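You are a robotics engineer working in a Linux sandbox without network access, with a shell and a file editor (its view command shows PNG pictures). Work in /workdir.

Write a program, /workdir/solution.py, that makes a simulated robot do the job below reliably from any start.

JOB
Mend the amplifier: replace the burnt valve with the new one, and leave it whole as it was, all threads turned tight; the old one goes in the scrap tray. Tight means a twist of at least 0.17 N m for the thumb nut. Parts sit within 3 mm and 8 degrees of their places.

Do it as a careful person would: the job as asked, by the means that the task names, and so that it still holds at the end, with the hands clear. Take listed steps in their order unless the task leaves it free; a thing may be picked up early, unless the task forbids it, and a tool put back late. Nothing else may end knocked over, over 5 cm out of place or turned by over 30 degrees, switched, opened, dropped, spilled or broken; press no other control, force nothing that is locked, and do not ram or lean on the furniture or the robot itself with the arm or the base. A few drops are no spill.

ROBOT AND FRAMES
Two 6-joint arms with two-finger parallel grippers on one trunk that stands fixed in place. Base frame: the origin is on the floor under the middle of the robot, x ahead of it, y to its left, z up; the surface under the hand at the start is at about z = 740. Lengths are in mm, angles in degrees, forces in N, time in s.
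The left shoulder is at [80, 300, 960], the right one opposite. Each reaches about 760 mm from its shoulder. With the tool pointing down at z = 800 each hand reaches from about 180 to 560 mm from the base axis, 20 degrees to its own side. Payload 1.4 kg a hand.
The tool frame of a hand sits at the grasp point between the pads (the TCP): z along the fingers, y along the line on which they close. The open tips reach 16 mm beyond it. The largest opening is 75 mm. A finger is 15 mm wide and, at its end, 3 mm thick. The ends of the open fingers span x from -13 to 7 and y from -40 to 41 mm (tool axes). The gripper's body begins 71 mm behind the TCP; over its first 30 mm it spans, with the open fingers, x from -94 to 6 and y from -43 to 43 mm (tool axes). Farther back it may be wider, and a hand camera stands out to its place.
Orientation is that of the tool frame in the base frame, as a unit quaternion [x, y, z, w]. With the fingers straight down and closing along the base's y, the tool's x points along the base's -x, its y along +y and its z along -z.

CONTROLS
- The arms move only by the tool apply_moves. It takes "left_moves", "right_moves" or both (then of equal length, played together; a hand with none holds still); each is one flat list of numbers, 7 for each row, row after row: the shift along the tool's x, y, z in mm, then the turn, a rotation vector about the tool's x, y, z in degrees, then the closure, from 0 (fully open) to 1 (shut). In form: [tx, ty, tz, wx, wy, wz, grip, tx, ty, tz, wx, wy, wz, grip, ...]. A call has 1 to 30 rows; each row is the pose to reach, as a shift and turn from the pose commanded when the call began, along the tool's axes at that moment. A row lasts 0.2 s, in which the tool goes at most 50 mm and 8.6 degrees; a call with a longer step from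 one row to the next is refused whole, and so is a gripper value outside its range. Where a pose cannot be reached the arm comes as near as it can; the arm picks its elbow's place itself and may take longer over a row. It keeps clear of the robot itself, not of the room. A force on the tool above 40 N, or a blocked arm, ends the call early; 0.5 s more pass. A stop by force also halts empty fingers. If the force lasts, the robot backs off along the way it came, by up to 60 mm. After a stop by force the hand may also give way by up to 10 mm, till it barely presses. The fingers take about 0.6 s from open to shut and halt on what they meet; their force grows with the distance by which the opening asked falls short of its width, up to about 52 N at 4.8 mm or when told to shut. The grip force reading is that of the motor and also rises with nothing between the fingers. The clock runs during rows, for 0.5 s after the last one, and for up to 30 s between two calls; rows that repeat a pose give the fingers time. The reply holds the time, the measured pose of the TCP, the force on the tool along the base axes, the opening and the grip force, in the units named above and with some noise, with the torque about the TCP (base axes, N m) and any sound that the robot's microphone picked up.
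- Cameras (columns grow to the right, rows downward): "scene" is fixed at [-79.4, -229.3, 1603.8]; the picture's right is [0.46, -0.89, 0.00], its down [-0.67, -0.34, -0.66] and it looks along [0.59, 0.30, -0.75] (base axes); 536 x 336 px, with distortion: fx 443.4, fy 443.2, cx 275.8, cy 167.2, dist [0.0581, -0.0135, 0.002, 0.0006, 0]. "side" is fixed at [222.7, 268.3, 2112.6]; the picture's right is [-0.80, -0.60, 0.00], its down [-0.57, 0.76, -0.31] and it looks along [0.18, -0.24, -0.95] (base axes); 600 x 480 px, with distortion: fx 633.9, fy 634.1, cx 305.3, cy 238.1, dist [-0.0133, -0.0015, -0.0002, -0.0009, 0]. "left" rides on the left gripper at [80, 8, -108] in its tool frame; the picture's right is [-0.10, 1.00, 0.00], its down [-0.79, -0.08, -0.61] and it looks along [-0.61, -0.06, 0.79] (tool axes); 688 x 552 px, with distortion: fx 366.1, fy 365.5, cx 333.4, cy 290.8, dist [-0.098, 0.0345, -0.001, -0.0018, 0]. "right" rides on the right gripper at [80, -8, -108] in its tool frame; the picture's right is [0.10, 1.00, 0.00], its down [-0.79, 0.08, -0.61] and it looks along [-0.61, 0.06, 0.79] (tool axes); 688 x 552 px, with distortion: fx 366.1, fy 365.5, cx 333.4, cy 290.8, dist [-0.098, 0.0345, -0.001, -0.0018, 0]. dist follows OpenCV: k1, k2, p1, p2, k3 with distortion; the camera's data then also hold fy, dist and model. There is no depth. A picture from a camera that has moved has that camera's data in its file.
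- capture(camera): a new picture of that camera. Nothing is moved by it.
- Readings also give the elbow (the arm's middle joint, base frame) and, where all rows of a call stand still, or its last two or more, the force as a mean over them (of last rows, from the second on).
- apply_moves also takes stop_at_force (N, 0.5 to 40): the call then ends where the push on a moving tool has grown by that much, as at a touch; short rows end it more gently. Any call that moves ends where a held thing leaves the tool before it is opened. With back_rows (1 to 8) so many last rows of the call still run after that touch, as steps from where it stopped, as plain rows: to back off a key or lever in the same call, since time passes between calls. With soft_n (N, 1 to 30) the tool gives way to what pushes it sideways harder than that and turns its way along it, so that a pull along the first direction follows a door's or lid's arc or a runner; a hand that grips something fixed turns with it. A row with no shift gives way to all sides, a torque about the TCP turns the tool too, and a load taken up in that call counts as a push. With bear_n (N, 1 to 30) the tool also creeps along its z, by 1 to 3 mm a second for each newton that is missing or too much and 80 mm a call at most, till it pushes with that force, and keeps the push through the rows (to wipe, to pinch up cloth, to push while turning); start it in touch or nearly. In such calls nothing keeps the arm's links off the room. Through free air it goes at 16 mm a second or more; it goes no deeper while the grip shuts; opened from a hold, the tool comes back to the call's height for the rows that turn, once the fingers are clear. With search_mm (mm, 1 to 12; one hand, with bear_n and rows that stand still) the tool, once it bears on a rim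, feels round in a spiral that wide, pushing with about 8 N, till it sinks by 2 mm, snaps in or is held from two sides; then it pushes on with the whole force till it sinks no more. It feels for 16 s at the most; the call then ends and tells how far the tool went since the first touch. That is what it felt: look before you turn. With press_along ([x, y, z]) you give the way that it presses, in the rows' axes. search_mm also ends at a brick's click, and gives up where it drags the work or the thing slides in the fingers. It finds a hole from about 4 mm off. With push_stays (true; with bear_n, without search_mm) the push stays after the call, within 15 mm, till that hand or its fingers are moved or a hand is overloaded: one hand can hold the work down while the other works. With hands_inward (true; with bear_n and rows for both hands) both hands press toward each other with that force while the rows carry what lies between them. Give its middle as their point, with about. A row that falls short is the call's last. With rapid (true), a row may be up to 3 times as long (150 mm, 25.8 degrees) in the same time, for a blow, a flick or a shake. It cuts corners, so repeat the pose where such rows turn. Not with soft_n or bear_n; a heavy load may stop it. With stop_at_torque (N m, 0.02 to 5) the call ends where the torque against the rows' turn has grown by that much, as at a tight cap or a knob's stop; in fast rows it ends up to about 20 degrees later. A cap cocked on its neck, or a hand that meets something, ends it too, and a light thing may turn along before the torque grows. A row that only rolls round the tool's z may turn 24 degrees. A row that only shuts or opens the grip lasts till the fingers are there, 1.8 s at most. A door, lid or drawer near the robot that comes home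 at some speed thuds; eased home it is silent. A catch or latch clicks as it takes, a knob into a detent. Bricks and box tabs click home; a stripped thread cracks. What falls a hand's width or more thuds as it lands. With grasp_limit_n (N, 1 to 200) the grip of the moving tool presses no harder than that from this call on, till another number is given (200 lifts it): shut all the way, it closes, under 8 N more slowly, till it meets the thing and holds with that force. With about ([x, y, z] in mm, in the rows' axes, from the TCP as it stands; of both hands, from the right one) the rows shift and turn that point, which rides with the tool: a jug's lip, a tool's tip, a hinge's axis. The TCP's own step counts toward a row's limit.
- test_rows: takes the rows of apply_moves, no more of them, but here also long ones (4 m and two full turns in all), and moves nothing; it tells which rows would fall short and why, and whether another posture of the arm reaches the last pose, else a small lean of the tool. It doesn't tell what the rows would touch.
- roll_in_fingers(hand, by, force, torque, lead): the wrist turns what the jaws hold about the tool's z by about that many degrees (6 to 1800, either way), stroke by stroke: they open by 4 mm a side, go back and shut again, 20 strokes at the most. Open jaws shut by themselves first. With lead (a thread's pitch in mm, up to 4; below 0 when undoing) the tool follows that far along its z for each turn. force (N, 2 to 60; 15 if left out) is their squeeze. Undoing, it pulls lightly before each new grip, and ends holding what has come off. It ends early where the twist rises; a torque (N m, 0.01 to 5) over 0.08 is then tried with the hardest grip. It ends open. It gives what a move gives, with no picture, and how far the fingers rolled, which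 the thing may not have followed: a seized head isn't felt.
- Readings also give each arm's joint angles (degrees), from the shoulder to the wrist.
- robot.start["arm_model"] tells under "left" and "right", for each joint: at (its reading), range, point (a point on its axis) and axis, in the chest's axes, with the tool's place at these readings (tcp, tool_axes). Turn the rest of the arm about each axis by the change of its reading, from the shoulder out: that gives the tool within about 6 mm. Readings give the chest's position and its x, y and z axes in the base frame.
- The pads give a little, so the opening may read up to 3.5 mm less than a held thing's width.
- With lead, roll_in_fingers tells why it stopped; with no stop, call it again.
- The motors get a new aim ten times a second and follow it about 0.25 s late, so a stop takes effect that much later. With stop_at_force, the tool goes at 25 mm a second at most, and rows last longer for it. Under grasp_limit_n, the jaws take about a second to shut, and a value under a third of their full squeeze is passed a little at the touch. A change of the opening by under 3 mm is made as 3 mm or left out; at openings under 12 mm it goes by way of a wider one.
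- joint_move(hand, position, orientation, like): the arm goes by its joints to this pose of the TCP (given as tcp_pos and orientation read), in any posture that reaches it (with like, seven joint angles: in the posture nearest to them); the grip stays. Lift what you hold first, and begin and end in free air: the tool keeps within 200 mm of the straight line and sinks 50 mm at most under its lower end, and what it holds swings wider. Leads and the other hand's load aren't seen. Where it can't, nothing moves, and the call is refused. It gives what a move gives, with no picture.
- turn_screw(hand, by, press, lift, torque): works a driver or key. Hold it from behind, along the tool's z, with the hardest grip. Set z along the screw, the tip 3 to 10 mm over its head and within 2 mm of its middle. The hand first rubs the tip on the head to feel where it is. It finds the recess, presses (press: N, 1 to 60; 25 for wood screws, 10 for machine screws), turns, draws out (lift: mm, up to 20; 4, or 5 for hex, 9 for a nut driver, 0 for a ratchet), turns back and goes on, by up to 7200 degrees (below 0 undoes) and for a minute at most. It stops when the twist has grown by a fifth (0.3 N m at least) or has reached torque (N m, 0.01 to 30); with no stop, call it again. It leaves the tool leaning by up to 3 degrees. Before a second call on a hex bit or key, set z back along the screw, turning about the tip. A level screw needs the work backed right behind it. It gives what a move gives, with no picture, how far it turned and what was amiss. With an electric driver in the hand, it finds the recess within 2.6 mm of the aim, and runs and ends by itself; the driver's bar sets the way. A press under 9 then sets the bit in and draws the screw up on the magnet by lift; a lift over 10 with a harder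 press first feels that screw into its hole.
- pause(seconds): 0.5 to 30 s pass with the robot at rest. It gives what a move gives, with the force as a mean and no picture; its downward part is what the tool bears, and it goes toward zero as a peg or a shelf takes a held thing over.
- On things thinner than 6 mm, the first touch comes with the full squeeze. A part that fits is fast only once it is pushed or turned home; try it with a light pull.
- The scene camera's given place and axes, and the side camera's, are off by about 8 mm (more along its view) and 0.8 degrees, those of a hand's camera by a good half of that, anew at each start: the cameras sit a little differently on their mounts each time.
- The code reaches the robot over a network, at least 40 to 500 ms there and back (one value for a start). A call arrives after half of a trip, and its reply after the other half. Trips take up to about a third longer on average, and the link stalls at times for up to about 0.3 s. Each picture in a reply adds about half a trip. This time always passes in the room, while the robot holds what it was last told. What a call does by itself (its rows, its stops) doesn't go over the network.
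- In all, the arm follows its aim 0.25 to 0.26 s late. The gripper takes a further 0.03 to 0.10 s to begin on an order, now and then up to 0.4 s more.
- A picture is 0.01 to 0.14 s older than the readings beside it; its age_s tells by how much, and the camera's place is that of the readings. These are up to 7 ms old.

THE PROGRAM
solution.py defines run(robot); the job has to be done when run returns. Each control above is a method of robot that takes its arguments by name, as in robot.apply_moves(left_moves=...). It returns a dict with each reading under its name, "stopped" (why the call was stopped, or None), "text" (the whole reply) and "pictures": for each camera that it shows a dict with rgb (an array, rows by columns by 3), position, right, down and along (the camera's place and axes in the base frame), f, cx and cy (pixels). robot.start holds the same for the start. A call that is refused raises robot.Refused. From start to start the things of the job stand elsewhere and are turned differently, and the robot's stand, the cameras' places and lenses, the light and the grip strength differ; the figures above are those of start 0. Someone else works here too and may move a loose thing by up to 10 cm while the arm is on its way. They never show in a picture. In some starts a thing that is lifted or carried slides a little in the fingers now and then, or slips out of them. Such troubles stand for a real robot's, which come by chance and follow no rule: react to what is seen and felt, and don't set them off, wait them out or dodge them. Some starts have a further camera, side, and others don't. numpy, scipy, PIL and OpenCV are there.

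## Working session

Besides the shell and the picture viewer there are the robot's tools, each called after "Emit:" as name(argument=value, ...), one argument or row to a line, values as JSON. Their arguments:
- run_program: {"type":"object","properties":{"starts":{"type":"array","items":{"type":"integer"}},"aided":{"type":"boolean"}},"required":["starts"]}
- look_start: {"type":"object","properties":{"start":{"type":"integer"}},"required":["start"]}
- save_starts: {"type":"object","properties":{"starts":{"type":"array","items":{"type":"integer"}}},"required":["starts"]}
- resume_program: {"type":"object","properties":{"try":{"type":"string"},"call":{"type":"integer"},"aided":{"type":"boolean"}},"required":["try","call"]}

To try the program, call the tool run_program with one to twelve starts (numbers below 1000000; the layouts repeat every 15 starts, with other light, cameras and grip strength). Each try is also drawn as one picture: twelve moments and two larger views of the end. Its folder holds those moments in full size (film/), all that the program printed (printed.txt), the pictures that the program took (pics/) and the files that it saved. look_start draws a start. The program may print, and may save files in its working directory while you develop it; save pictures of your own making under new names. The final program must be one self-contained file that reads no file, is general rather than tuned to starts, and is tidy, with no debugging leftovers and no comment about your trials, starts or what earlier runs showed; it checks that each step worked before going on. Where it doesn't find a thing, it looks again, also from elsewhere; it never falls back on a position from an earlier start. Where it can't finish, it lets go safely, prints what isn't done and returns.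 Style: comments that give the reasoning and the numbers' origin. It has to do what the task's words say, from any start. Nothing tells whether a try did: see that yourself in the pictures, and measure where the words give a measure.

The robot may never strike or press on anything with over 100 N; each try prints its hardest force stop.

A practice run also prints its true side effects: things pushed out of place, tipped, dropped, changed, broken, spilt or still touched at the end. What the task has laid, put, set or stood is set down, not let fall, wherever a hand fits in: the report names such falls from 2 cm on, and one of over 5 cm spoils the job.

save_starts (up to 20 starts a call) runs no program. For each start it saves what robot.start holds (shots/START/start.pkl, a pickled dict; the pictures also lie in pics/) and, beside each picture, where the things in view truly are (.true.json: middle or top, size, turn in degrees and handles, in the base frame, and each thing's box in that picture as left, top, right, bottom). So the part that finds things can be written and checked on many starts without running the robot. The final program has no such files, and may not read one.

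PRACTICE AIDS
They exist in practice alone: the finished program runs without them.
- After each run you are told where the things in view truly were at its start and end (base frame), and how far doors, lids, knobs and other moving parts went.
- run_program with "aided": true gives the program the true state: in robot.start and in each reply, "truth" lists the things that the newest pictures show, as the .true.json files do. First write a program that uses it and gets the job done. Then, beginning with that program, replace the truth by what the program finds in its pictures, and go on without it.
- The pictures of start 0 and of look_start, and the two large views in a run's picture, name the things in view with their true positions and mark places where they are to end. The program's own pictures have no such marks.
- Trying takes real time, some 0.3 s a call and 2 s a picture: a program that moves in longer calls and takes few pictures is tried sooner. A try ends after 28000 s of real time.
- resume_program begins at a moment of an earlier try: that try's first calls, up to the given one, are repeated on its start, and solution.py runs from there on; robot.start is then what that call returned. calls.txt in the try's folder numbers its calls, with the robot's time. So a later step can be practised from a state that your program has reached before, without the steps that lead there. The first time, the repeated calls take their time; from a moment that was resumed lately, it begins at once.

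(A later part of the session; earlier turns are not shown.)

```bash
cd /workdir; cat src/55_valves.py src/80_steps.py src/90_run.py
```

```text
    def survey(self):
        self.find(self.stand, self.tray, self.new)

    # -- the valves
    # The new valve lies on the table.  No grip that reaches it there fits between the other valves, so
    # it is taken aslant, stood in the block, and taken again from above.

    @staticmethod
    def valve_holds(pitches, heights, depths=(8,)):
        """Rows of grips across a valve's glass, in all turns about it, and the figures of each row.
        At pitch 0 the fingers point along the valve to its foot; its axis passes the tool at z = depth."""
        figures = combinations(pitches, heights, depths)
        holds = [tool_at(h * UP, attitude(0, p), (-2, 0, d)) for p, h, d in figures]
        return turned(np.eye(4), 6) @ np.array(holds)[:, None], figures.T

    def lying_holds(self, valve):
        """Grips from above on a valve that lies on or leans against something, and their costs."""
        pitches = [*range(-140, -59, 10), *range(55, 126, 10)]
        if not valve.is_level(valve.pose):
            pitches += range(-45, 46, 15)
        holds, (_, height, depth) = self.valve_holds(pitches, (9, 30, 42, 54), (8, 11, 14))
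        holds = holds[:, np.abs((valve.pose @ holds)[0, :, 2, 1]) < 0.65].reshape(-1, 1, 4, 4)
        return holds, np.repeat((depth - 8) / 25 + np.abs(height - 30) / 200, len(holds) // len(depth))

    def upending_holds(self):
        holds, (pitch, _, _) = self.valve_holds((-60, -52, -45, 53, 59, 65), (42, 54))
        # With a pitch below 0 the camera looks along the valve and sees little of its foot.
        return holds, 0.25 * (pitch < 0)

    def valve_places(self, valve):
        """Free places in which a valve can lie; the narrower, the more they cost."""
        places = np.array([self.room @ lying(x, y, yaw)
                           for x in range(-320, 200, 20) for y in range(-260, 40, 20) for yaw in range(0, 360, 15)])
        gaps = self.free_places(valve, places)
        if gaps.max() <= 12:
            raise Trouble("no room for the %s" % valve.name)
        return places[gaps > 12], np.maximum(30 - gaps[gaps > 12], 0) / 50

    def lay_out_valve(self):
        """Lay the new valve in the open, if possible where and so that it can be upended."""
        valve = self.new
        self.note_bare(self.view_of(apply(self.room, (-60, -190, TABLE)), reach=(260, 360)))
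        places, costs = self.valve_places(valve)
        upending = np.full(len(places), -0.5)
        for row, cost in zip(*self.upending_holds()):
            hold = row[(places[0] @ row)[:, 2, 2].argmin()]
            standing = self.best_place(valve, inv(hold), turned(self.hole, 6), 25)[0]
            if standing > 0:
                upending = np.maximum(upending, np.minimum(self.rate(places @ hold, valve, 30), standing) - cost)
        costs = costs + 0.6 * (1 - upending) + norm(places[:, :2, 3] - self.hole[:2, 3], axis=1) / 2000
        # Some other places are a way station if the wrist can't turn it to the best ones in one go.
        some = np.r_[np.argsort(costs)[:60], self.rng.choice(len(places), 40)]
        LOG("  upending", np.sort(upending)[::-1][[0, 20, 60]], costs[some[[0, 20, 59]]])
        # It may be laid down rolled a little, as the grip needs.
        rolls = np.array([0, -15, 15, -30, 30])
        places = places[some, None] @ np.array([placed(0, 0, roll) for roll in rolls])
        costs = costs[some, None] - costs.min() + np.abs(rolls) / 200
        self.fetch(valve, *self.lying_holds(valve), places, costs, 25)
        self.check_grasp()
        self.set_down(self.best_place(valve, self.grasp, places, 30, costs)[1])

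    def pick_lying_valve(self):
        for least in (0.3, 0.1, -0.2, -0.5):
            if self.on_table(self.new):
                self.locate(self.new)
            merit, hold = self.best_hold(self.new, *self.upending_holds(), turned(self.hole, 6), (30, 25))
            if merit > least and self.on_table(self.new):
                self.pick(self.new, hold, 50)
                self.rise(30)
                self.check_grasp()
                return
            self.lay_out_valve()
        raise Trouble("the new valve can't be upended")

    def put_in_block(self):
        valve = self.new
        seat = self.best_place(valve, self.grasp, turned(self.hole, 4), 25)[1]
        self.travel(raised(seat, SPIGOT + 20) @ inv(self.grasp))
        self.arm.line(raised(seat, SPIGOT + 7) @ inv(self.grasp), step=3)
        found = self.match(self.check_grasp(), [self.stand], [1.5, 1.5, 0.8, 0.2, 0.2, 1], self.hole[:3, 3])
        seat = frame(apply(found.motion if found else np.eye(4), self.hole[:3, 3]), seat[:3, :3])
        self.insert(seat, PINS, (0, 0, -PINS))
        self.lower(seat)
        self.let_go()
        valve.pose = seat
        self.back_off()
        self.unseen[:] = True
        self.confirm(valve, 1.5, 0)

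    def stand_valve(self):
        if self.held:    # after a failed try it may sit askew in the fingers
            self.put_down()
        if self.seated(self.new, self.hole):
            return self.confirm(self.new, 2, 0)
        self.pick_lying_valve()
        self.put_in_block()

    def tray_places(self):
        """Poses of a valve in the tray, as flat as may be, and what its fall from each of them costs."""
        places, falls = [], []
        for tilt in (55, 65, 75, 85):
            for yaw in (-36, -18, 0, 18, 36, 144, 162, 180, 198, 216):
                for spare in (1, 7):
                    # The lower edge of the base is lowest; the middle comes to rest 16 mm above the floor.
                    height = 32 * np.cos(np.radians(tilt)) + 15.5 * np.sin(np.radians(tilt)) + spare
                    R = rot(z=90 + yaw) @ rot(y=tilt)
                    middle = (TRAY_FLOOR + height) * UP - heading(90 + yaw) * (4 + 32 * (1 - np.sin(np.radians(tilt))))
                    places.append(self.tray.pose @ tool_at(middle, R, VALVE_MIDDLE))
                    falls.append(height - 15.5 + abs(wrap(2 * yaw)) / 20)
        return turned(places, 12), np.array(falls)[:, None] / 30

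    def pulling_hold(self):
        holds, (pitch, _, _) = self.valve_holds(range(-35, 56, 10), (46, 56))
        places, costs = self.tray_places()
        return self.best_hold(self.old, holds, np.abs(pitch - 12) / 500, places, (30, 30), costs)

    def pull_valve(self):
        valve, arm = self.old, self.arm
        merit, hold = self.pulling_hold()
        if merit < -0.9:
            raise Trouble("no grip on the burnt valve")
        self.pick(valve, hold, 35, turn=0.1)
        seat = valve.pose
        for force in range(4, 33, 3):
            self.press(-force)
            self.rise(4, step=2)
            LOG("  pull", force, motion_of(arm.pose @ self.grasp @ inv(seat), seat[:3, 3]), arm.reply[arm.hand + "_contact_force"], arm.opening, TRUE(self, valve))
            if self.height_over(seat) > 7:
                break
        else:
            raise Trouble("the burnt valve doesn't come out")
        self.press(-valve.weight)
        arm.line(raised(seat, 35) @ inv(self.grasp), step=4, learn=False)
        self.check_grasp()

    def tray_is_filled(self):
        """Under 5 % of the empty tray's floor are dark and not yellow; a burnt valve makes that 20 %."""
        self.locate(self.tray)
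        view = self.look()
        pixels = view.project(apply(self.tray.pose, np.mgrid[-34:35:1, -56:57:1, 755:756].reshape(3, -1).T))
        colours = view.sample(view.smooth, pixels)[view.shows(pixels)]
        if len(colours) < 0.7 * len(pixels):
            raise Trouble("the tray is hidden")
        light, (_, red, green) = colours[:, :2].mean(1), features(colours).T
        share = np.mean((light < 0.75 * np.percentile(light, 60)) & (green - red < 0.3))
        LOG("  tray filled", share, len(colours))
        SHOW("tray", view, None)
        return share > 0.1

    def scrap_valve(self):
        valve = self.old
        if self.scrapped:
            return
        if not self.held:
            self.locate(self.tray)
            if self.seated(valve, self.socket):
                self.pull_valve()
            else:
                self.fetch(valve, *self.lying_holds(valve), *self.tray_places(), 35)
        places, costs = self.tray_places()
        place = self.best_place(valve, self.grasp, places, 30, costs)[1]
        LOG("  tray place", between(place[:3, 2], UP), apply(inv(self.tray.pose), apply(place, VALVE_MIDDLE)))
        self.set_down(place)
        LOG("  scrapped", TRUE(self, valve))
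        self.lose(valve)
        self.regain()
        if not self.scrapped:
            raise Trouble("the burnt valve is not in the tray")

    def note_line(self, view, seen_pose):
        """Turn the new valve's model so that its line is where the picture shows it."""
        angle, shown = white_line(view, seen_pose)
        self.unseen &= ~shown
        if angle is not None:
            self.new.pose = self.new.pose @ placed(0, 0, angle)
            LOG("  line noted", TRUE(self, self.new))
        return angle is not None

    def find_line(self):
        """Look at the standing valve from the sides that the arm can reach, till its line shows."""
        valve, matches = self.new, []
        if self.unseen.sum() < 20:
            self.unseen[:] = True
        for _ in range(4):
            def worth(eyes):
                gain = (sides_shown(valve.pose, eyes) & self.unseen).sum(1)
                return (gain >= 15) * (gain + aslant(valve.pose[:3, 3], eyes))
            try:
                view = self.view_of(apply(valve.pose, (0, 0, 15)), valve, (140, 200), worth)
            except Trouble:
                break
            matches.append(found := self.match(view, [valve], [2, 2, 1, 0.2, 0.2, 0], valve.pose[:3, 3]))
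            if found:
                valve.pose = found.motion @ valve.pose
                if self.note_line(view, valve.pose):
                    self.unseen[:] = True
                    return True
        if matches and not any(matches):
            self.unseen[:] = True
            raise Trouble("the new valve is not where it should be", valve)
        # Till it is seen, take it to be in the middle of the hidden side.
        angle = round(np.degrees(np.angle(self.unseen @ np.exp(1j * np.radians(np.arange(360))))))
        valve.pose, self.unseen = valve.pose @ placed(0, 0, angle), np.roll(self.unseen, -angle)
        return False

    def turn_valve(self):
        """Turn the standing valve's line toward the robot, as far as the arm can in one go."""
        valve, arm = self.new, self.arm
        holds, (pitch, _, _) = self.valve_holds(range(0, 61, 10), (54,))
        holds, costs = holds.reshape(-1, 1, 4, 4), np.repeat(pitch / 300, holds.shape[1])
        seat, wanted = valve.pose, wrap(self.outward(valve.pose[:, 3]) - 90 - bearing(valve.pose[:2, 0]))
        for angle in np.sign(wanted) * np.arange(min(abs(wanted), 120), 0, -20):
            way = np.array([seat @ placed(0, 0, a) for a in np.linspace(0, angle, 12)])
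            merit = self.rate(way[[0, 4, 8, 11], None, None] @ holds, valve, 5).min(0)[:, 0] - costs
            if merit.max() > 0.1:
                LOG("  turn", wanted, angle, merit.max())
                self.pick(valve, holds[merit.argmax(), 0], 20, turn=0)
                seat = valve.pose
                way = [seat @ placed(0, 0, a, 1) for a in np.linspace(0, angle, 24)]
                arm.follow(way @ inv(self.grasp), learn=False)
                self.lower(seat)
                self.let_go()
                valve.pose = seat @ placed(0, 0, angle)
                return self.back_off()
        raise Trouble("the new valve can't be turned")

    def pick_standing_valve(self):
        holds, (pitch, _, _) = self.valve_holds(range(-10, 51, 10), (48, 56))
        # It is best if the camera sees the line, and if the fingers point along the valve.
        line = np.abs(wrap(np.arange(0, 360, 6) - 90))
        costs = (np.abs(pitch - 15)[:, None] / 200 + np.clip(line - 40, 0, 30) / 100).ravel()
        for _ in range(7):
            if self.find_line():
                merit, hold = self.best_hold(self.new, holds.reshape(-1, 1, 4, 4), costs, self.socket[None], (25, 30))
                if merit > 0.1:
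                    self.pick(self.new, hold, 50, turn=0)
                    return self.rise(25, step=4)
            self.turn_valve()
        raise Trouble("no grip on the new valve that brings its line to the dot")

    def fit_valve(self):
        valve, arm = self.new, self.arm
        if self.fitted:
            return
        if not (self.seated(valve, self.hole) or self.seated(valve, self.socket)):
            self.stand_valve()
        self.pick_standing_valve()
        self.check_grasp()
        self.travel(raised(self.socket, SPIGOT + 20) @ inv(self.grasp))
        arm.line(raised(self.socket, SPIGOT + 9) @ inv(self.grasp), step=3)
        view = self.check_grasp()
        if self.note_line(view, self.seen_pose):
            self.take(valve)
        seat = raised(self.near_chassis(view, SOCKET * UP), SOCKET)
        self.insert(seat, PINS, (0, 0, -PINS), keyed=True)
        # It clicks at about 20 N, and at that the glass creeps in any but the hardest grip.
        arm.heard = ""
        arm.grip(55)
        for force in (8, 15, 20, 24, 27):
            self.push(force)
            LOG("  push", force, motion_of(arm.pose @ self.grasp @ inv(seat), seat[:3, 3]), arm.reply[arm.hand + "_contact_force"], arm.opening, TRUE(self, valve))
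            if "snap" in arm.heard or "click" in arm.heard:
                break
        else:
            raise Trouble("the new valve doesn't click")
        self.let_go()
        valve.pose, self.fitted = seat, True
        self.back_off()

    # -- when something goes wrong

    def recover(self, missing):
        """Get the hand free, and stop trusting the place of what has gone missing."""
        arm, thing = self.arm, self.held
        arm.read(self.robot.pause(seconds=1.5))    # till the fingers, and what has left them, are at rest
        if thing and not thing.fills(arm.opening):
            thing.pose = arm.pose @ self.grasp
            self.held, arm.load, missing = None, [], thing
        if missing not in (None, self.chassis, self.held):
            self.lose(missing)
        if self.held:
            # What doesn't follow a pull of 20 mm (8 N) is fast in a socket or on a thread.
            low = arm.pose
            self.press(-thing.weight)
            if slack(arm.joints_for(raised(low, 20))) > 0:
                self.rise(20, step=4)
                if arm.pose[2, 3] < low[2, 3] + 8:
                    self.let_go()
        if not self.held:
            arm.effort = NO_EFFORT
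            arm.relax()
            arm.open_to(max(arm.opening, 36))
            self.back_off()
            if missing is self.chassis:
                self.locate_amplifier()

    def regain(self):
        """Find what is lost.  The burnt valve may already be where it belongs."""
        if self.lost is self.old and self.tray_is_filled():
            self.lost, self.scrapped = None, True
        elif self.lost:
            self.retrieve(self.lost)

    def put_down(self):
        """Leave the held thing on a free part of the table.  A valve that is held from above can't be laid down."""
        thing = self.held
        if thing is self.cage:
            return self.park_cage()
        if thing in self.nuts:
            places, costs = self.nut_places(thing)
        else:
            places, costs = self.valve_places(thing)
            near = np.argsort(costs + norm(places[:, :2, 3] - thing.pose[:2, 3], axis=1) / 500)[:300]
            places, costs = turned(places[near], 15), costs[near, None]
        merit, place = self.best_place(thing, self.grasp, places, 30, costs)
        if merit < 0 and thing is self.new and self.best_place(thing, self.grasp, turned(self.hole, 4), 25)[0] > merit:
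            return self.put_in_block()
        if merit < -0.9:
            raise Trouble("no place for the %s" % thing.name)
        self.set_down(place)

    def clear_hand(self):
        if self.held:
            self.put_down()
        self.travel(frame((310, 300 * SIDE[self.arm.hand], 975), attitude(0, 10)))

    def attempt(self, name, step, *arguments, tries=6, seek=True):
        """Each step can be begun anew from whatever state a failed try has left.  Returns whether it worked."""
        for _ in range(tries):
            try:
                trouble, self.trouble = self.trouble, None
                if trouble and self.things:
                    self.recover(getattr(trouble, "missing", None))
                if seek:
                    self.regain()
                step(*arguments)
                return True
            except Exception as trouble:    # whatever it is, the arm must not be left in the work
                self.trouble = trouble
                print("%s: %s" % (name, trouble))
        return False

    # -- the whole job

    def on_nuts(self, name, step):
        """Do a step for both nuts.  One that has fallen out of sight or reach is left for later."""
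        for nut, side in zip(self.nuts, (1, -1)):
            if not self.attempt(name, step, nut, side, tries=4):
                if self.held or self.seated(nut, self.stud(side)):
                    return False
                self.lost = None
        return True

    def mend(self):
        do = self.attempt
        ready = (do("finding the amplifier", self.find_work) and do("measuring the arm", self.calibrate)
                 and do("finding the loose parts", self.survey) and do("standing the new valve", self.stand_valve))
        # A nut that has fallen behind the cage can only be got at with the cage off.  If that happens
        # while the nuts go back on, it takes a second round.
        for _ in range(2):
            ready = (ready and self.on_nuts("taking off a nut", self.remove_nut)
                     and do("taking off the cage", self.park_cage)
                     and do("scrapping the burnt valve", self.scrap_valve)
                     and do("fitting the new valve", self.fit_valve)
                     and self.on_nuts("gathering a nut", lambda nut, _: self.park_nut(nut)))
            at_hand = all(self.on_table(nut) for nut in self.nuts)
            ready = (ready and do("putting back the cage", self.replace_cage)
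                     and self.on_nuts("screwing on a nut", self.replace_nut))
            if not ready or not at_hand or len(self.tight) == len(self.nuts):
                break
        if self.arm:
            do("clearing the hand", self.clear_hand, seek=False)

    def undone(self):
        states = {"the burnt valve is not in the tray": self.scrapped, "the new valve is not fitted": self.fitted,
                  "the cage is not on": self.closed, "a nut is not on tight": len(self.tight) == len(self.nuts),
                  "the hand is not clear": not self.trouble}
        return [what for what, done in states.items() if not done]


def run(robot):
    job = Job(robot)
    job.mend()
    print("NOT DONE: " + "; ".join(job.undone()) if job.undone() else "The amplifier is mended.")
```

```bash
cd /workdir; sed -n 1,420p src/50_job.py
```

```text
# ---------------------------------------------------------------- finding things

def search(view, spots, model, footprint, share, turns, cell, spread, others=()):
    """The best fit (x, y, yaw, quality) of model(x, y, yaw) on the table, or None.  It is tried in all
    turns wherever spots of its colour cover the given share of its footprint."""
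    low = np.array([50.0, -850.0])
    grid = np.histogram2d(*spots[:, :2].T, bins=[np.arange(low[0], 950, cell), np.arange(low[1], 850, cell)])[0]
    grid = (grid > 0).astype(np.float32)
    half = int(1.3 * np.abs(footprint).max() / cell) + 1
    (x0, x1, y0, y1), tried = footprint, []
    for yaw in turns:
        corners = apply(placed(0, 0, yaw), [(x0, y0, 0), (x1, y0, 0), (x1, y1, 0), (x0, y1, 0)])
        kernel = np.zeros((2 * half + 1, 2 * half + 1), np.float32)
        cv2.fillConvexPoly(kernel, np.int32(corners[:, 1::-1] / cell + half + 0.5), 1)
        cover = cv2.filter2D(grid, -1, kernel / kernel.sum(), borderType=cv2.BORDER_CONSTANT)
        cells = np.argwhere(cover > share)
        # Places that lie near each other share one outline.
        for block in np.unique(cells // 28, axis=0):
            places = low + cell * (cells[(cells // 28 == block).all(1)] + 0.5)
            middle = places.mean(0)
            outline = Outline(view, model(*middle, yaw), border=100)
            if len(outline.points) > 12:
                pixels = view.project(outline.points + np.c_[places - middle, 0 * places[:, 0]][:, None])
                blur = 2 if cell * view.K[0, 0] < 4 * norm(outline.points[0] - view.eye) else 4
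                score = view.edge_score(pixels, outline.gradients(), blur) / np.sqrt(len(outline.points))
                tried.append((score.max(), *places[score.argmax()], yaw))
    fits = []
    for _, x, y, yaw in sorted(tried, reverse=True)[:8]:
        bodies = model(x, y, yaw)
        pivot = Outline(view, bodies, border=100).points.mean(0)
        found = fit(view, bodies, spread, pivot, others)
        if found:
            pose = found.motion @ placed(x, y, yaw)
            # With little of the outline in view, a good match means little.
            quality = found.support / max(found.seen.sum(), 0.6 * len(Outline(view, bodies, border=300).points), 12)
            fits.append((quality, *apply(pose, pivot[2] * UP)[:2], bearing(pose[:2, 0]), found))
    if not fits:
        return None
    quality, x, y, yaw, found = max(fits, key=lambda f: f[0])
    SHOW("search", view, found)
    return x, y, yaw, quality


def find_amplifier(view, solids):
    """Its chassis is the only large dark red thing.  The camera may be off by 8 mm and 0.8 degrees."""
    f = view.features
    red = (f[..., 1] - 0.9 * f[..., 2] > 0.35) & (view.hidden == 0)
    red = cv2.morphologyEx(red.astype(np.uint8), cv2.MORPH_OPEN, np.ones((2, 2), np.uint8))
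    if not red.any():
        return None
    found = search(view, view.at_height(np.argwhere(red)[:, ::-1], DECK - 10),
                   lambda *place: [Body(solids, placed(*place), 7.0)], (-135, 135, -43, 107), 0.08,
                   range(0, 360, 6), 7.0, [8, 8, 8, 0.8, 0.8, 3])
    return found if found and found[3] > 0.22 else None


def yellow(view):
    return (view.features[..., 2] - view.features[..., 1] > 0.5) & (view.hidden == 0)


def find_tray(view):
    """It is yellow.  Its footprint lies inside its silhouette both at the height of its rim and at that
    of its foot; if that comes out too small, a part of it is hidden."""
    mask = cv2.morphologyEx(yellow(view).astype(np.uint8), cv2.MORPH_OPEN, np.ones((3, 3), np.uint8))
    for contour in cv2.findContours(mask, cv2.RETR_EXTERNAL, cv2.CHAIN_APPROX_SIMPLE)[0]:
        if cv2.contourArea(contour) > 1500:
            rim, foot = (np.float32(view.at_height(cv2.convexHull(contour), z)[:, :2]) for z in (TRAY_RIM, TABLE + 3))
            area, footprint = cv2.intersectConvexConvex(rim, foot)
            if area > 0:
                (x, y), sides, yaw = cv2.minAreaRect(footprint)
                LOG("  tray", x, y, np.array(sides), yaw, area)
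                if np.abs(np.sort(sides) - TRAY_SIZE).max() < 7 and area > 0.85 * TRAY_SIZE.prod():
                    return placed(x, y, yaw + 90 * (sides[0] > sides[1]))
    return None


def finger_tips(arm, view, pictures):
    """The camera's place relative to the open fingers, or None.  In the mean of many pictures the
    background blurs to an even tone, and the two dark tips stand out."""
    grey = np.mean(pictures, (0, 3), dtype=np.float32)
    tips = [(FINGER_TIP + (0, FULL_OPENING / 2, 0)) * (1, side, 1) for side in (-1, 1)]
    pixels = []
    for u, v in view.project(apply(view.pose @ inv(arm.given_mount), tips)).astype(int):
        patch = cv2.resize(grey[v - 45:v + 55, u - 50:u + 50], None, fx=4, fy=4, interpolation=cv2.INTER_CUBIC)
        level = (np.percentile(patch[-40:], 10) + np.median(patch[:80])) / 2
        for _ in range(3):
            count, labels = cv2.connectedComponents((patch < level).astype(np.uint8))
            if count < 2:
                return None
            rows, columns = np.nonzero(labels == 1 + np.bincount(labels[-1], minlength=count)[1:].argmax())
            top = rows.min()
            middle = columns[rows < top + 12].mean()
            if not (24 < top < 370 and 12 < middle < 388):
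                return None
            c = int(middle)
            above, below = patch[top - 20:top - 8, c - 12:c + 12], patch[top + 14:top + 28, c - 4:c + 4]
            level = (np.median(above) + np.median(below)) / 2
        pixels.append((u - 50 + (middle + 0.5) / 4 - 0.5, v - 45 + top / 4 - 0.5))
    rays = view.rays(pixels) @ view.pose[:3, :3] @ arm.given_mount[:3, :3].T
    a, b = rays * np.linalg.lstsq(np.c_[-rays[0], rays[1]], tips[1] - tips[0], rcond=None)[0][:, None]
    mount = frame((tips[0] + tips[1] - a - b) / 2, arm.given_mount[:3, :3])
    LOG("tips", np.array(pixels).ravel(), b - a, mount[:3, 3] - arm.given_mount[:3, 3], mount[:3, 3] - (motion(arm.errors[12:]) @ arm.given_mount)[:3, 3])
    if norm(b - a - tips[1] + tips[0]) < 1.6 and norm(mount[:3, 3] - arm.given_mount[:3, 3]) < 30:
        return mount
    return None


def wood_colour(colours):
    """That of the table, which is warmer than most of what lies on it."""
    warmth = colours[:, 1] + colours[:, 2]
    return np.median(colours[warmth >= np.percentile(warmth, 40)], 0)


class CageSight:
    """What a picture tells of a fallen cage: rays that vote for or against its being there, and
    where there is bright steel like that of its handle."""

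    # Its corners, then points along its handle.
    POINTS = np.array([*itertools.product(*CAGE_BOX.T), *itertools.product((-40, 40), [0], (900, 910)),
                       *itertools.product(range(-36, 37, 8), [0], HANDLE[2:])])

    def __init__(self, view, things, grey, steel):
        pixels = np.mgrid[3:view.width:7, 3:view.height:7].T.reshape(-1, 2)
        votes = 2 * view.sample(grey, pixels) - 1
        rays, self.votes = view.rays(pixels[np.abs(votes) > 0.1]), votes[np.abs(votes) > 0.1]
        self.view, self.steel = view, cv2.GaussianBlur(np.float32(steel), (0, 0), 3)
        self.rays, self.depths = np.float32(rays), np.float32(cast(things, view.eye, rays)[0])

    def covered(self, poses):
        """Which rays meet the cage, in each of some poses."""
        back = inv(poses)
        eyes, enter, leave = back[:, :3, :3] @ self.view.eye + back[:, :3, 3], 0, self.depths
        for k in range(3):
            slopes = np.float32(back[:, k, :3]) @ self.rays.T + 1e-9
            a, b = (np.float32(side - eyes[:, k, None]) / slopes for side in CAGE_BOX[:, k])
            enter, leave = np.maximum(enter, np.minimum(a, b)), np.minimum(leave, np.maximum(a, b))
        return enter < leave

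    def score(self, poses):
        """The box gets some 800 votes; the handle, which tells its top from its bottom, a tenth of that.
        No part can be below the table."""
        points = self.POINTS @ poses[:, :3, :3].swapaxes(1, 2) + poses[:, None, :3, 3]
        handle = self.view.sample(self.steel, self.view.project(points[:, 8:])).mean(1)
        return self.covered(poses) @ self.votes + 80 * handle - 5 * np.maximum(TABLE - points[..., 2].min(1), 0)

    def bears_out(self, pose):
        votes = self.votes[self.covered(pose[None])[0]]
        LOG("   cage votes", len(votes), round(votes.sum()), round(self.votes[self.votes > 0].sum()))
        return votes.sum() > max(150, 0.6 * len(votes))


def climb(score, pose, spread, pivot):
    """The pose of the highest score near a pose, and that score: random steps, each time spread
    as the best of the last ones were."""
    rng, root = np.random.default_rng(0), np.diag(spread)
    for _ in range(20):
        steps = rng.normal(size=(150, 6)) @ root.T
        best = steps[np.argsort(-score(pose @ np.array([motion(step, pivot) for step in steps])))[:20]]
        pose = pose @ motion(best.mean(0), pivot)
        root = np.linalg.cholesky(best.T @ best / len(best) + 0.02 * np.eye(6))
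    return pose, score(pose[None])[0]


def sides_shown(pose, eyes):
    """Which degrees round a valve's base, counted from the model's line, face each eye well enough."""
    x, y, z = apply(inv(pose), np.atleast_2d(eyes)).T
    aside = np.abs(wrap(np.degrees(np.arctan2(x, -y))[:, None] - np.arange(360)))
    return (aside < 58) & (z < 2.5 * np.hypot(x, y))[:, None]


def white_line(view, pose):
    """The turn about its axis that brings the model's line onto that of a valve (or None), and
    the degrees at which it would have shown."""
    angles = np.radians(np.arange(360.0))
    normals = np.c_[np.sin(angles), -np.cos(angles), 0 * angles]
    pixels = view.project(apply(pose, 15.8 * normals[:, None] + np.arange(4, 14.0)[:, None] * UP))
    shown = sides_shown(pose, view.eye)[0] & view.shows(pixels).all(1)
    grey = np.median(view.sample(view.smooth, pixels).mean(2), 1)
    # The line is 2 mm or 8 degrees wide with black on both sides; the sheen of lamps is much wider.
    sides = np.maximum(np.roll(grey, 10), np.roll(grey, -10))
    ridge = np.log((grey + 10) / (sides + 10)) * (np.roll(shown, 8) | np.roll(shown, -8))
    peak = int(ridge.argmax())
    LOG("  line", peak, ridge[peak], shown.sum(), shown[peak])
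    if ridge[peak] < (0.35 if shown[peak] else 0.6):
        return None, shown
    around = np.arange(peak - 9, peak + 10)
    weights = np.maximum(grey[around % 360] - (grey[peak] + sides[peak]) / 2, 0)
    return float(wrap(weights @ around / weights.sum())), shown


def backed(poses, by=45.0):
    """Tool poses drawn back from a grip, half along the fingers and half up."""
    poses = np.array(poses)
    poses[..., :3, 3] += by * unit(UP - poses[..., :3, 2])
    return poses


def aslant(place, eyes):
    """For view_of: from half above."""
    return 90 - np.abs(np.degrees(np.arcsin(unit(eyes - place)[:, 2])) - 45)


def turned(pose, step):
    """A pose in all turns about its own z."""
    return np.asarray(pose)[..., None, :, :] @ np.array([placed(0, 0, yaw) for yaw in np.arange(0, 360, step)])


class Job:
    def __init__(self, robot):
        self.robot = robot
        self.arms = {hand: Arm(robot, hand) for hand in SIDE}
        self.arm = None
        self.amp, self.room = None, None      # the amplifier's pose: now, and as it was first found
        self.things = []                      # those whose place is known
        self.chassis, self.cage, self.stand, self.tray = map(Thing, ("chassis", "cage", "stand", "tray"))
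        self.old, self.new, *self.nuts = map(Thing, ("burnt valve", "new valve", "nut", "nut"))
        self.held, self.grasp = None, None    # the thing in the hand and its pose in the tool frame
        self.lost = None                      # a thing that is being sought
        self.seen_pose = None                 # its pose as the last picture showed it
        self.unseen = np.ones(360, bool)      # degrees round the new valve where its line may yet be
        self.scrapped = self.fitted = False   # how far the job has got
        self.closed, self.tight = True, list(self.nuts)
        self.trouble = None                   # what went wrong last, till it has been dealt with
        self.rng = np.random.default_rng(0)
        # Points of the table round the amplifier (in its frame), and which of them were seen bare.
        self.ground = np.mgrid[slice(*TABLE_TOP[:2], 6), slice(*TABLE_TOP[2:], 6), TABLE:TABLE + 1].reshape(3, -1).T
        self.bare = np.zeros(len(self.ground), bool)

    # -- the room

    def own_body(self):
        """Boxes: the robot's stand, mast and shoulder, with the 30 mm that its controls keep from them."""
        return [(np.eye(4), (-150, 173, -480, 480, 0, 927)), (np.eye(4), (-120, 60, -80, 80, 0, 1800)),
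                (frame(shoulder(self.arm.hand)), (-60, 92, -87, 87, -60, 102))]

    def obstacles(self, *but):
        """Boxes: the robot with its other arm, the leaflet, the wall and the things."""
        idle = next(arm for arm in self.arms.values() if arm is not self.arm)
        centres, radii = idle.spheres(idle.q)
        low, high = (centres[0] - radii[:, None]).min(0), (centres[0] + radii[:, None]).max(0)
        leaflet = self.room @ frame((0, TABLE_TOP[3], TABLE), rot(x=-20))    # it leans back by 20 to 35 degrees
        boxes = self.own_body() + [(np.eye(4), np.c_[low, high].ravel()), (leaflet, (-400, 700, 0, 400, -50, 350)),
                                   (self.room, (-900, -400, -900, 600, 0, 2000))]
        if not self.things:
            boxes.append((self.amp, (-130, 130, -53, 102, TABLE, 915)))
        elif self.lost:
            # It may be anywhere, but no higher than it was; the cage, on the valves, up to 995.
            top = np.clip(apply(self.lost.pose, HANDLE)[2] + 6, 930, 995) if self.lost is self.cage else 915
            boxes += [(self.amp, (-150, 150, -40 if self.lost in self.nuts else -100, 102, TABLE, top)),
                      (self.room, (-900, 900, -900, 900, 0, TABLE + self.lost.tallest))]
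        return boxes + [box for thing in self.things if thing not in (self.held, *but) for box in thing.boxes()]

    def travel(self, goal):
        """Go through free air, above whatever small things lie about."""
        self.arm.travel(goal, self.obstacles() + [(self.room, (-900, 900, -900, 900, 0, TABLE + 20))])

    def over_table(self, points):
        x, y, _ = np.moveaxis(apply(inv(self.room), points), -1, 0)
        return (TABLE_TOP[0] < x) & (x < TABLE_TOP[1]) & (TABLE_TOP[2] < y) & (y < TABLE_TOP[3])

    def on_table(self, thing):
        """Is it known to rest level on the table?"""
        centres, radii = thing.balls()
        return (thing in self.things and thing.is_level(thing.pose)
                and (apply(thing.pose, centres)[:, 2] - radii).min() < TABLE + 4)

    @property
    def socket(self):
        return raised(self.amp, SOCKET)

    @property
    def hole(self):
        """That of the block in which a valve can stand."""
        return raised(self.stand.pose, STAND_TOP)

    def stud(self, side):
        return self.amp @ frame((side * STUD_X, 0, CAGE_TOP))

    def outward(self, place):
        return bearing(place[:2] - shoulder(self.arm.hand)[:2])

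    # -- looking

    def look(self):
        if self.held:
            self.held.pose = self.arm.pose @ self.grasp
        return self.arm.look()

    def in_sight(self, eye, points, *but):
        others = [thing for thing in self.things if thing not in but]
        return cast(others, eye, unit(points - eye))[0] > norm(points - eye, axis=1) - 3

    def view_of(self, target, thing=None, reach=(170, 260), worth=None):
        """A picture of a place, if possible from within reach, and from as nearly above as the arm
        allows or from where a function of the camera's place is greatest (it must be above 0)."""
        arm, poses = self.arm, []
        tries = self.rng.uniform((-115, -40, -35, reach[0]), (115, 45, 35, reach[1] + 120), (2500, 4))
        for yaw, pitch, lean, far in tries:
            R = attitude(self.outward(target) + yaw, pitch, lean) @ arm.mount[:3, :3]
            poses.append(frame(target - far * unit(R @ (0, -0.42, 1)), R))    # above the finger tips
        eyes, poses = np.array(poses)[:, :3, 3], poses @ inv(arm.mount)
        q = arm.joints_for(poses)
        score = worth(eyes) if worth else np.degrees(np.arcsin(unit(eyes - target)[:, 2]))
        good = np.flatnonzero((slack(q) > 4) & (arm.clearance(q, self.obstacles()) > 20)
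                              & (poses[:, 2, 3] > TABLE + 70) & (score > 0))
        if not len(good):
            raise NoView("no place to look from")
        cost = 0.1 * np.abs(q - arm.q).max(1) + 0.4 * np.maximum(tries[:, 3] - reach[1], 0) + 100 * strain(q) - score
        good = good[np.argsort(cost[good])]
        round_it = target + np.array([far * heading(angle) for far in (6, 25) for angle in (0, 90, 180, 270)])
        self.travel(poses[max(good[:250], key=lambda i: self.in_sight(eyes[i], round_it, thing).sum())])
        return self.look()

    def view_aslant(self, thing):
        return self.view_of(apply(thing.pose, thing.middle), thing, worth=partial(aslant, thing.pose[:3, 3]))

    def match(self, view, things, spread, pivot, axes=np.eye(3)):
        """The fit of the things to a picture, or None.  spread: how far they may be off, along and about the axes."""
        others = [thing for thing in self.things if thing not in things]
        found = fit(view, things, np.kron(np.eye(2), axes) * spread, pivot, others, aloft=self.held in things)
        LOG("  match", things[0].name, found and (round(found.quality, 2), round(found.support), motion_of(found.motion, np.array(pivot)), round(found.shift, 1)))
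        SHOW("match", view, found)
        return found if found and found.quality >= things[0].least and found.support >= 10 else None

    def refit(self, view, thing, shift, turn):
        """Correct the pose of a thing that rests on something, if the picture shows it there."""
        if found := self.match(view, [thing], [shift, shift, 0.8, 0.2, 0.2, turn], apply(thing.pose, thing.middle)):
            thing.pose = found.motion @ thing.pose
        return bool(found)

    def confirm(self, thing, shift, turn):
        """The same from where the hand is, and else from elsewhere."""
        if not (self.refit(self.look(), thing, shift, turn)
                or self.refit(self.view_aslant(thing), thing, shift + 1, turn)):
            raise Trouble("the %s is not where it should be" % thing.name, thing)

    def open_table(self, view, *but):
        """Which ground points a picture shows, and their colour features less those of the wood."""
        points = apply(self.room, self.ground)
        pixels = view.project(points)
        sight = points - view.eye
        seen = view.shows(pixels) & (unit(sight) @ view.pose[:3, 2] > 0.6) & (norm(sight, axis=1) < 520)
        seen[seen] = self.in_sight(view.eye, points[seen], *but)
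        if seen.sum() < 100:
            raise NoView("the table is hidden")
        colours = view.sample(view.features, pixels[seen])
        return seen, colours - wood_colour(colours)

    def note_bare(self, view):
        seen, tint = self.open_table(view)
        # Shade and sheen change the wood's brightness and fade it, but keep its hue.
        self.bare[seen] = (np.abs(tint[:, 1] - tint[:, 2]) < 0.3) & (np.abs(tint[:, 1] + tint[:, 2]) < 0.62)

    def spot(self, view, thing):
        """Seek a thing all over the table in a picture; returns its pose or None."""
        if thing.name == "tray":
            return find_tray(view)
        seen, tint = self.open_table(view, thing)
        pose, footprint, height, turns, coloured = SOUGHT[thing.name]
        spots = apply(self.room, self.ground[seen][coloured(*tint.T)])
        # What is seen in front of the table lies nearer to the camera.
        spots += (view.eye - spots) * height / (view.eye[2] - TABLE)
        found = search(view, spots, lambda *place: [Body(thing.solids, pose(*place), 4.0)], footprint, 0.2, turns, 5.0,
                       [4, 4, 1, 0.2, 0.2, 4], [other for other in self.things if other is not thing])
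        LOG("  spot", thing.name, found and (apply(inv(self.amp), (*found[:2], 0))[:2], round(wrap(found[2] - bearing(self.amp[:2, 0]))), round(found[3], 2)))
        return pose(*found[:3]) if found and found[3] > max(thing.least, 0.22) else None

    def sweep_table(self):
        """Pictures of the table round the amplifier."""
        for x, y in TABLE_SPOTS:
            with suppress(NoView):
                view = self.view_of(apply(self.room, (x, y, TABLE + 15)), reach=(240, 330))
                self.note_bare(view)
                yield view

    def forget(self, thing):
        self.things = [other for other in self.things if other is not thing]
        self.lost = None if thing is self.lost else self.lost

    def lose(self, thing):
        self.forget(thing)
        self.lost = thing
        self.unseen |= thing is self.new

    def find(self, *missing):
        """Seek things all over the table."""
        for view in self.sweep_table():
            for thing in missing:
                if thing not in self.things and (pose := self.spot(view, thing)) is not None:
                    thing.pose = pose
                    self.things.append(thing)
            if all(thing in self.things for thing in missing):
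                return
        raise Trouble("the %s is nowhere to be seen" % next(t.name for t in missing if t not in self.things))

    def locate(self, thing):
        """Measure from near where a thing is now on the table; it may have been moved."""
        for _ in range(4):
            expected = apply(thing.pose, thing.middle)
            view = self.view_of(expected, thing, (200, 280))
            self.forget(thing)
            if (pose := self.spot(view, thing)) is None:
                if thing not in (self.stand, self.tray):
                    return self.retrieve(thing)
                self.find(thing)
                continue
            thing.pose = pose
            self.things.append(thing)
            if norm((apply(pose, thing.middle) - expected)[:2]) < 25:
                return
        raise Trouble("the %s can't be made out" % thing.name)

    def on_amplifier(self, thing):
        return box_distance(apply(thing.pose, thing.middle), self.amp, (-130, 130, -38, 102, DECK, 930)) < 0

    def shift_amplifier(self, pose):
        """Correct its pose, and that of all that is on it."""
        for thing in self.things:
            if thing is not self.held and self.on_amplifier(thing):
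```

```bash
cd /workdir; sed -n 420,740p src/50_job.py
```

```text
            if thing is not self.held and self.on_amplifier(thing):
                thing.pose = pose @ inv(self.amp) @ thing.pose
        self.amp = pose

    def near_chassis(self, view, pivot):
        """The amplifier's pose as it appears from the arm's present posture."""
        things = [self.cage, self.chassis] if self.seated(self.cage, self.amp) else [self.chassis]
        if not (found := self.match(view, things, [1.5, 1.5, 1.2, 0.2, 0.2, 0.3], apply(self.amp, pivot))):
            raise Trouble("the amplifier is not where it should be", self.chassis)
        return found.motion @ self.amp

    def locate_amplifier(self):
        view = self.view_of(apply(self.amp, (0, 20, 925)), reach=(150, 230))
        found = find_amplifier(view, CHASSIS + (CAGE if self.seated(self.cage, self.amp) else INSIDE))
        LOG("  amp again", found, self.amp[:2, 3])
        if found and norm(found[:2] - self.amp[:2, 3]) > 6:
            self.shift_amplifier(placed(*found[:3]))
        self.shift_amplifier(self.near_chassis(view, (0, 0, 850)))

    def seated(self, thing, seat):
        """Is it known to stand in or on this seat, in whatever turn?"""
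        off = apply(inv(seat), thing.pose[:3, 3])
        return (thing in self.things and thing is not self.held and between(thing.pose[:3, 2], UP) < 10
                and norm(off[:2]) < 6 and abs(off[2]) < 16)

    def free_places(self, thing, places):
        """The gap round a thing in each of some places on the table, to obstacles and to what isn't bare."""
        # A single cell that looks odd among bare ones is grain.
        bare = self.bare.reshape(len(np.unique(self.ground[:, 0])), -1).astype(np.uint8)
        gaps = 6 * cv2.distanceTransform(np.pad(cv2.medianBlur(bare, 3), 1), cv2.DIST_L2, 5)
        centres, radii = thing.balls()
        points = np.einsum("nij,sj->nsi", (inv(self.room) @ places)[:, :2], np.c_[centres, np.ones(len(radii))])
        cells = np.clip(np.int32((points - self.ground[0, :2]) / 6 + 1.5), 0, np.array(gaps.shape) - 1)
        gaps = (gaps[cells[..., 0], cells[..., 1]] - radii).min(1)
        return np.minimum(gaps, thing.room(places, self.obstacles(thing)))

    # -- choosing grips

    def rate(self, poses, thing, lift, shut=False):
        """Merit of tool poses for taking or leaving a thing, with the ways back from there and up."""
        merit, obstacles = np.where(poses[..., 2, 2] < -0.3, 1.0, -9.0), self.obstacles(thing)
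        opening = 0 if shut else thing.opening
        for way in (poses, backed(poses), raised(poses, lift)):
            good = merit > -1
            if good.any():
                merit[good] = np.minimum(merit[good], self.arm.merit(way[good], obstacles, opening))
        return merit

    def best_place(self, thing, grasp, places, lift, costs=0.0):
        """Of the places (arranged in any shape) for a thing that is held so, the best with its merit."""
        merit = self.rate(places @ inv(grasp), thing, lift) - costs
        best = np.unravel_index(merit.argmax(), merit.shape)
        return merit[best], places[best]

    def best_hold(self, thing, holds, hold_costs, places, lifts, place_costs=0.0):
        """The best way to take a thing so that it can be put in one of the places, and its merit.
        holds: tool poses in the thing's frame; those in one row serve equally well for the places."""
        taking = self.rate(thing.pose @ holds, thing, lifts[0])
        best = -9.0, None
        for row in np.argsort(hold_costs - taking.max(1))[:150]:
            if taking[row].max() - hold_costs[row] <= max(best[0], -1):
                break
            hold = holds[row, taking[row].argmax()]
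            putting = self.best_place(thing, inv(hold), places, lifts[1], place_costs)[0]
            best = max(best, (min(taking[row].max(), putting) - hold_costs[row], hold), key=lambda b: b[0])
        LOG("  hold", thing.name, best[0], best[1] is not None and (best[1][:3, 3], best[1][:3, 2]))
        return best

    # -- handling

    def take(self, thing, centred=True):
        """Note that a thing is in the fingers.  Its round part then lies midway between the pads."""
        grasp = inv(self.arm.pose) @ thing.pose
        point, axis = apply(grasp, thing.axle[0]), grasp[:3, :3] @ thing.axle[1]
        point = point - axis * (point @ axis)
        square = np.degrees(np.cross(axis, unit(axis * (1, 0, 1)))) * (abs(axis[1]) < 0.4)
        self.held, self.grasp = thing, motion(centred * np.r_[0, -point[1], 0, square], point) @ grasp
        self.arm.load = thing.load(self.grasp)
        self.press(-thing.weight)

    def press(self, force):
        """From the next move on, push the held thing down (or draw it up) with this force."""
        self.arm.effort = -force * UP, apply(self.grasp, self.held.middle)

    def let_go(self):
        self.held.pose = self.arm.pose @ self.grasp
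        self.arm.effort = NO_EFFORT
        self.arm.relax()
        self.arm.open_to(self.held.opening)
        self.held, self.arm.load = None, []

    def rise(self, height, step=8.0):
        self.arm.line(raised(self.arm.pose, height), step, learn=False)

    def back_off(self):
        """Draw the open hand away from what it has let go, as far as the joints and the robot's body allow."""
        arm, here = self.arm, self.arm.pose
        for goal in (backed(here), raised(here, 35), backed(here, 25), raised(here, 20), backed(here, 10)):
            gaps = arm.clearance(arm.joints_for([here, *blend(here, goal, 5)]), self.own_body())
            if gaps[1:].min() > np.clip(gaps[0], -90, 0) - 1:
                return arm.line(goal, learn=False)

    def pick(self, thing, hold, force, turn=2.0):
        arm = self.arm
        arm.open_to(thing.opening)
        self.travel(backed(thing.pose @ hold))
        if self.seated(thing, self.socket):
            thing.pose = self.near_chassis(self.look(), SOCKET * UP) @ inv(self.amp) @ thing.pose
        elif thing in (self.old, self.new) or thing.is_level(thing.pose):    # the others lie aslant as just measured
            self.confirm(thing, 2.5, turn)
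        if norm((backed(thing.pose @ hold) - arm.pose)[:3, 3]) > 15:
            self.travel(backed(thing.pose @ hold))
        arm.approach(thing.pose @ hold, level=1.0, height=1.5, turn=1.5, tries=5)
        width = arm.grip(force)
        LOG("  grip", thing.name, width)
        if not thing.fills(width):
            raise Trouble("the fingers missed the %s" % thing.name, thing)
        self.take(thing)

    def lift_of(self, thing):
        """How far it has to rise to be clear of what is round it."""
        return max(885 - apply(thing.pose, thing.middle)[2], 30) if self.on_amplifier(thing) else 30

    def fetch(self, thing, holds, hold_costs, places, place_costs, force):
        """Take a loose thing so that it can be put in one of the places, and lift it."""
        lift = self.lift_of(thing)
        merit, hold = self.best_hold(thing, holds, hold_costs, places, (lift, 30), place_costs)
        if merit < -0.9:
            raise Trouble("no grip on the %s" % thing.name, thing)
        self.pick(thing, hold, force)
        self.rise(lift)

    def check_grasp(self, plain=5):
        """See that the held thing lies in the fingers as it did.  It can only slide and turn between
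        the pads.  One picture tells depth poorly, so a change counts only if it shows plainly."""
        thing, view, pose = self.held, self.look(), self.arm.pose
        if not thing.fills(self.arm.opening):
            raise Trouble("the %s has slipped out of the fingers" % thing.name, thing)
        found = self.match(view, [thing], [3, 0.7, 3, 0.7, 4, 0.7], pose[:3, 3], pose[:3, :3])
        LOG("  truth", TRUE(self, thing))
        self.seen_pose = found.motion @ thing.pose if found else thing.pose
        if found and found.shift > plain:
            thing.pose = self.seen_pose
            self.take(thing, centred=plain > 0)
        return view

    def lower(self, place, force=2.0, within=5.0):
        """Bring the held thing straight down till it rests on its place."""
        for force in (force, 2 * force):
            self.press(force)
            self.rise(-2 - max(self.height_over(place), 0), step=2)
            LOG("  lower", motion_of(self.arm.pose @ self.grasp @ inv(place), place[:3, 3]), self.arm.reply[self.arm.hand + "_contact_force"], TRUE(self, self.held))
            if self.height_over(place) < 1.5:
                return
        if self.height_over(place) > within:
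            raise Trouble("the %s doesn't come down" % self.held.name)

    def set_down(self, place):
        """Put the held thing on something flat."""
        (self.carry_nut if self.held in self.nuts else self.travel)(raised(place, 30) @ inv(self.grasp))
        self.check_grasp()
        self.arm.approach(raised(place, 5) @ inv(self.grasp), level=1.2, height=2.5, turn=1.5, tries=3)
        self.lower(place, within=12)
        self.let_go()
        self.back_off()

    def insert(self, seat, entry, tip, play=1.2, turn=1.0, keyed=False):
        """Feel the held thing into or onto its seat, which its tip first meets from entry mm above.
        The fits take it from about play mm off, and pictures and joints are each good to about a
        millimetre; along a flat line of sight only to two or three.  So it is tried with a light touch,
        each time where the seat is then most likely to be."""
        arm, point = self.arm, apply(self.grasp, tip)
        sight = unit(apply(seat, tip) - (arm.pose @ arm.mount)[:3, 3])
        along = unit(sight[:2])
        axes = np.array([along / np.clip(norm(sight[:2]) / abs(sight[2]), 1.3, 2.4), along[::-1] * (-1, 1) / 1.1])
        cells = np.mgrid[-7:7.1:0.25, -7:7.1:0.25].reshape(2, -1).T
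        chance, drift = (1 + ((cells @ axes.T) ** 2).sum(1) / 5) ** -3.5, np.zeros(2)
        rim = entry + 2

        def offset():
            return apply(arm.pose, point) - apply(seat, tip)

        for _ in range(14):
            aim = cells[chance.argmax()] - drift
            above = frame((*aim, entry + 4)) @ seat @ inv(self.grasp)
            arm.approach(above, point, level=0.6, height=1.6, turn=turn, tries=4)
            # A plain drop leaves the joints at rest that could carry the tip sideways.
            start = offset()
            self.rise(entry - 2.5 - start[2], step=1.5)
            landed = offset()
            self.press(2.5)
            self.rise(-4, step=2)
            # On the rim the arm gives by up to 4 mm, so only half of the way in counts.
            if entry / 2 < offset()[2] < entry - 2.5:
                self.rise(-4, step=2)
            LOG("  peck", aim, start, landed, offset(), TRUE(self, self.held))
            # A keyed thing that stands a little lower than on the rim has its spigot in, but not its pins.
            rim = max(rim, offset()[2])
            if offset()[2] < entry / 2 or keyed and offset()[2] < rim - 1.8 and self.find_key(seat, entry):
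                return
            for place in (landed, offset()):
                chance *= 1 - 0.7 * np.exp(-((cells - place[:2]) ** 2).sum(1) / (2 * (0.72 * play) ** 2))
            drift += 0.4 * ((landed - start)[:2] - drift)
            self.press(-self.held.weight)
            self.rise(entry + 3 - offset()[2], step=2)
        raise Trouble("the %s doesn't go in" % self.held.name)

    def find_key(self, seat, entry):
        """Turn the pressed valve to and fro till it sinks.  Its pins go in from 4 degrees off, and
        the next pin is 45 degrees on."""
        start = self.arm.pose @ self.grasp
        for angle in (6, -6, 12, -12, 18, -18, 0):
            self.arm.line(start @ placed(0, 0, angle, -3) @ inv(self.grasp), step=4, learn=False)
            LOG("  key", angle, self.height_over(seat), TRUE(self, self.held))
            if self.height_over(seat) < entry - 4:
                self.grasp = self.grasp @ placed(0, 0, -angle)
                return True
        return False

    def push(self, force):
        """Press the held thing down on what it has entered, leaving it free to follow sideways."""
        self.press(force)
        self.rise(-3, step=1)

    def height_over(self, place):
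        return (self.arm.pose @ self.grasp - place)[2, 3]

    # -- getting to know the place

    def find_work(self):
        """The amplifier's rough place, from the fixed cameras or else from those of the hands."""
        for arm in self.arms.values():
            arm.sure = True    # the rough aim is near enough for a move that is a plain shift
            arm.line(raised(arm.pose, 985 - arm.pose[2, 3]), step=25, learn=False)
            arm.sure = False
        found = [find_amplifier(View(self.robot.capture(camera=camera)["pictures"][camera]), CLOSED)
                 for camera in self.robot.start["pictures"] if camera not in SIDE]
        for arm in self.arms.values():
            for yaw in (0, -35, -70):
                if not any(found):
                    arm.line(frame((280, 300 * SIDE[arm.hand], 1010), attitude(yaw * SIDE[arm.hand], 45)), step=25)
                    found.append(find_amplifier(arm.look(), CLOSED))
        LOG("amp", found)
        if not any(found):
            raise Trouble("the amplifier is nowhere to be seen")
        self.amp = self.room = placed(*max(filter(None, found), key=lambda f: f[3])[:3])
        self.arm = min(self.arms.values(), key=lambda arm: norm(shoulder(arm.hand)[:2] - self.amp[:2, 3]))

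    def calibrate(self):
        """Learn the arm's errors and the amplifier's place together, from pictures in varied postures."""
        arm, rough = self.arm, self.amp
        deviation = np.r_[arm.UNKNOWN, 18, 18, 3]
        # What no offset explains (flex and play) is about 0.4 mm and 0.1 degree.
        scatter = np.diag(np.array([0.4, 0.4, 0.45, 0.11, 0.11, 0.11]) ** 2)
        pivot = np.array([0, 0, 860.0])

        def seen_amp(q, x):
            return inv(arm.camera_pose(q, x[:-3])) @ rough @ placed(*x[-3:])

        def slopes(q, x):
            back = inv(seen_amp(q, x))
            return np.transpose([motion_of(back @ seen_amp(q, x + d), pivot) for d in 0.01 * np.eye(len(x))]) / 0.01

        x, covariance, sightings, pictures = 0 * deviation, np.diag(deviation ** 2), [], []
        rng = np.random.default_rng(0)
        for _ in range(18):
            if len(sightings) >= 10 and (mount := finger_tips(arm, view, pictures)) is not None:
                arm.mount = mount
                self.room = self.chassis.pose = self.cage.pose = self.amp
                self.old.pose = self.socket
                for nut, side in zip(self.nuts, (1, -1)):
                    nut.pose = self.stud(side)
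                self.things = [self.chassis, self.cage, self.old, *self.nuts]
                return
            # Of some postures that show the amplifier above the fingers, take the one that tells most.
            poses = []
            for _ in range(500):
                out = bearing(self.amp[:2, 3] - shoulder(arm.hand)[:2])
                R = attitude(out + rng.uniform(-95, 95), rng.uniform(-5, 45), rng.uniform(-30, 30)) @ arm.mount[:3, :3]
                ray = R @ (rng.uniform(-0.15, 0.15), rng.uniform(-0.45, -0.3), 1)
                eye = apply(self.amp, (rng.uniform(-40, 40), 15, 850)) - rng.uniform(190, 260) * ray
                poses.append(frame(eye, R) @ inv(arm.mount))
            qs, gap = arm.joints_for(poses), 30 if sightings else 55
            good = np.flatnonzero((arm.clearance(qs, self.obstacles()) > gap) & (slack(qs) > 5) & (strain(qs) == 0)
                                  & ((poses @ arm.mount)[:, 2, 3] > 960))[:25]
            gains = [np.linalg.slogdet((J := slopes(qs[i], x)) @ covariance @ J.T + scatter)[1]
                     - 0.002 * np.abs(qs[i] - arm.q).max() for i in good]
            arm.travel(poses[good[np.argmax(gains)]], self.obstacles(), gap - 5)
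            view, q = arm.look(), arm.joints
            pictures.append(view.rgb)
            # Fit in the amplifier's frame, where the pose's uncertainty is known.
            view.pose = inv(seen_amp(q, x))
            J = slopes(q, x)
            spread = np.linalg.cholesky(J @ covariance @ J.T + 6 * scatter)
            found = fit(view, [Body(CLOSED + SLOTS)], spread, pivot)
            LOG("cal", q.round(), found and (round(found.quality, 2), round(found.support), found.z))
            SHOW("cal", view, found)
            if not found or found.quality < 0.3 or found.support < 60:
                continue
            weight = inv(inv(found.information + 1e-3 * np.eye(6)) + scatter)
            sightings.append((q, seen_amp(q, x) @ found.motion, weight))
            for _ in range(3):
                H, g = np.diag(deviation ** -2.0), -x / deviation ** 2
                for q, seen, weight in sightings:
                    J, miss = slopes(q, x), motion_of(inv(seen_amp(q, x)) @ seen, pivot)
                    weight = weight / (1 + miss @ weight @ miss / 30) if len(sightings) > 3 else weight
                    H, g = H + J.T @ weight @ J, g + J.T @ weight @ miss
                covariance = inv(H)
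                x = x + covariance @ g
            arm.errors, self.amp = x[:-3], rough @ placed(*x[-3:])
            LOG("   x", x, np.array([motion_of(inv(seen_amp(q, x)) @ seen, pivot) for q, seen, _ in sightings]).std(0))
        raise Trouble("could not measure the arm against the amplifier")
```

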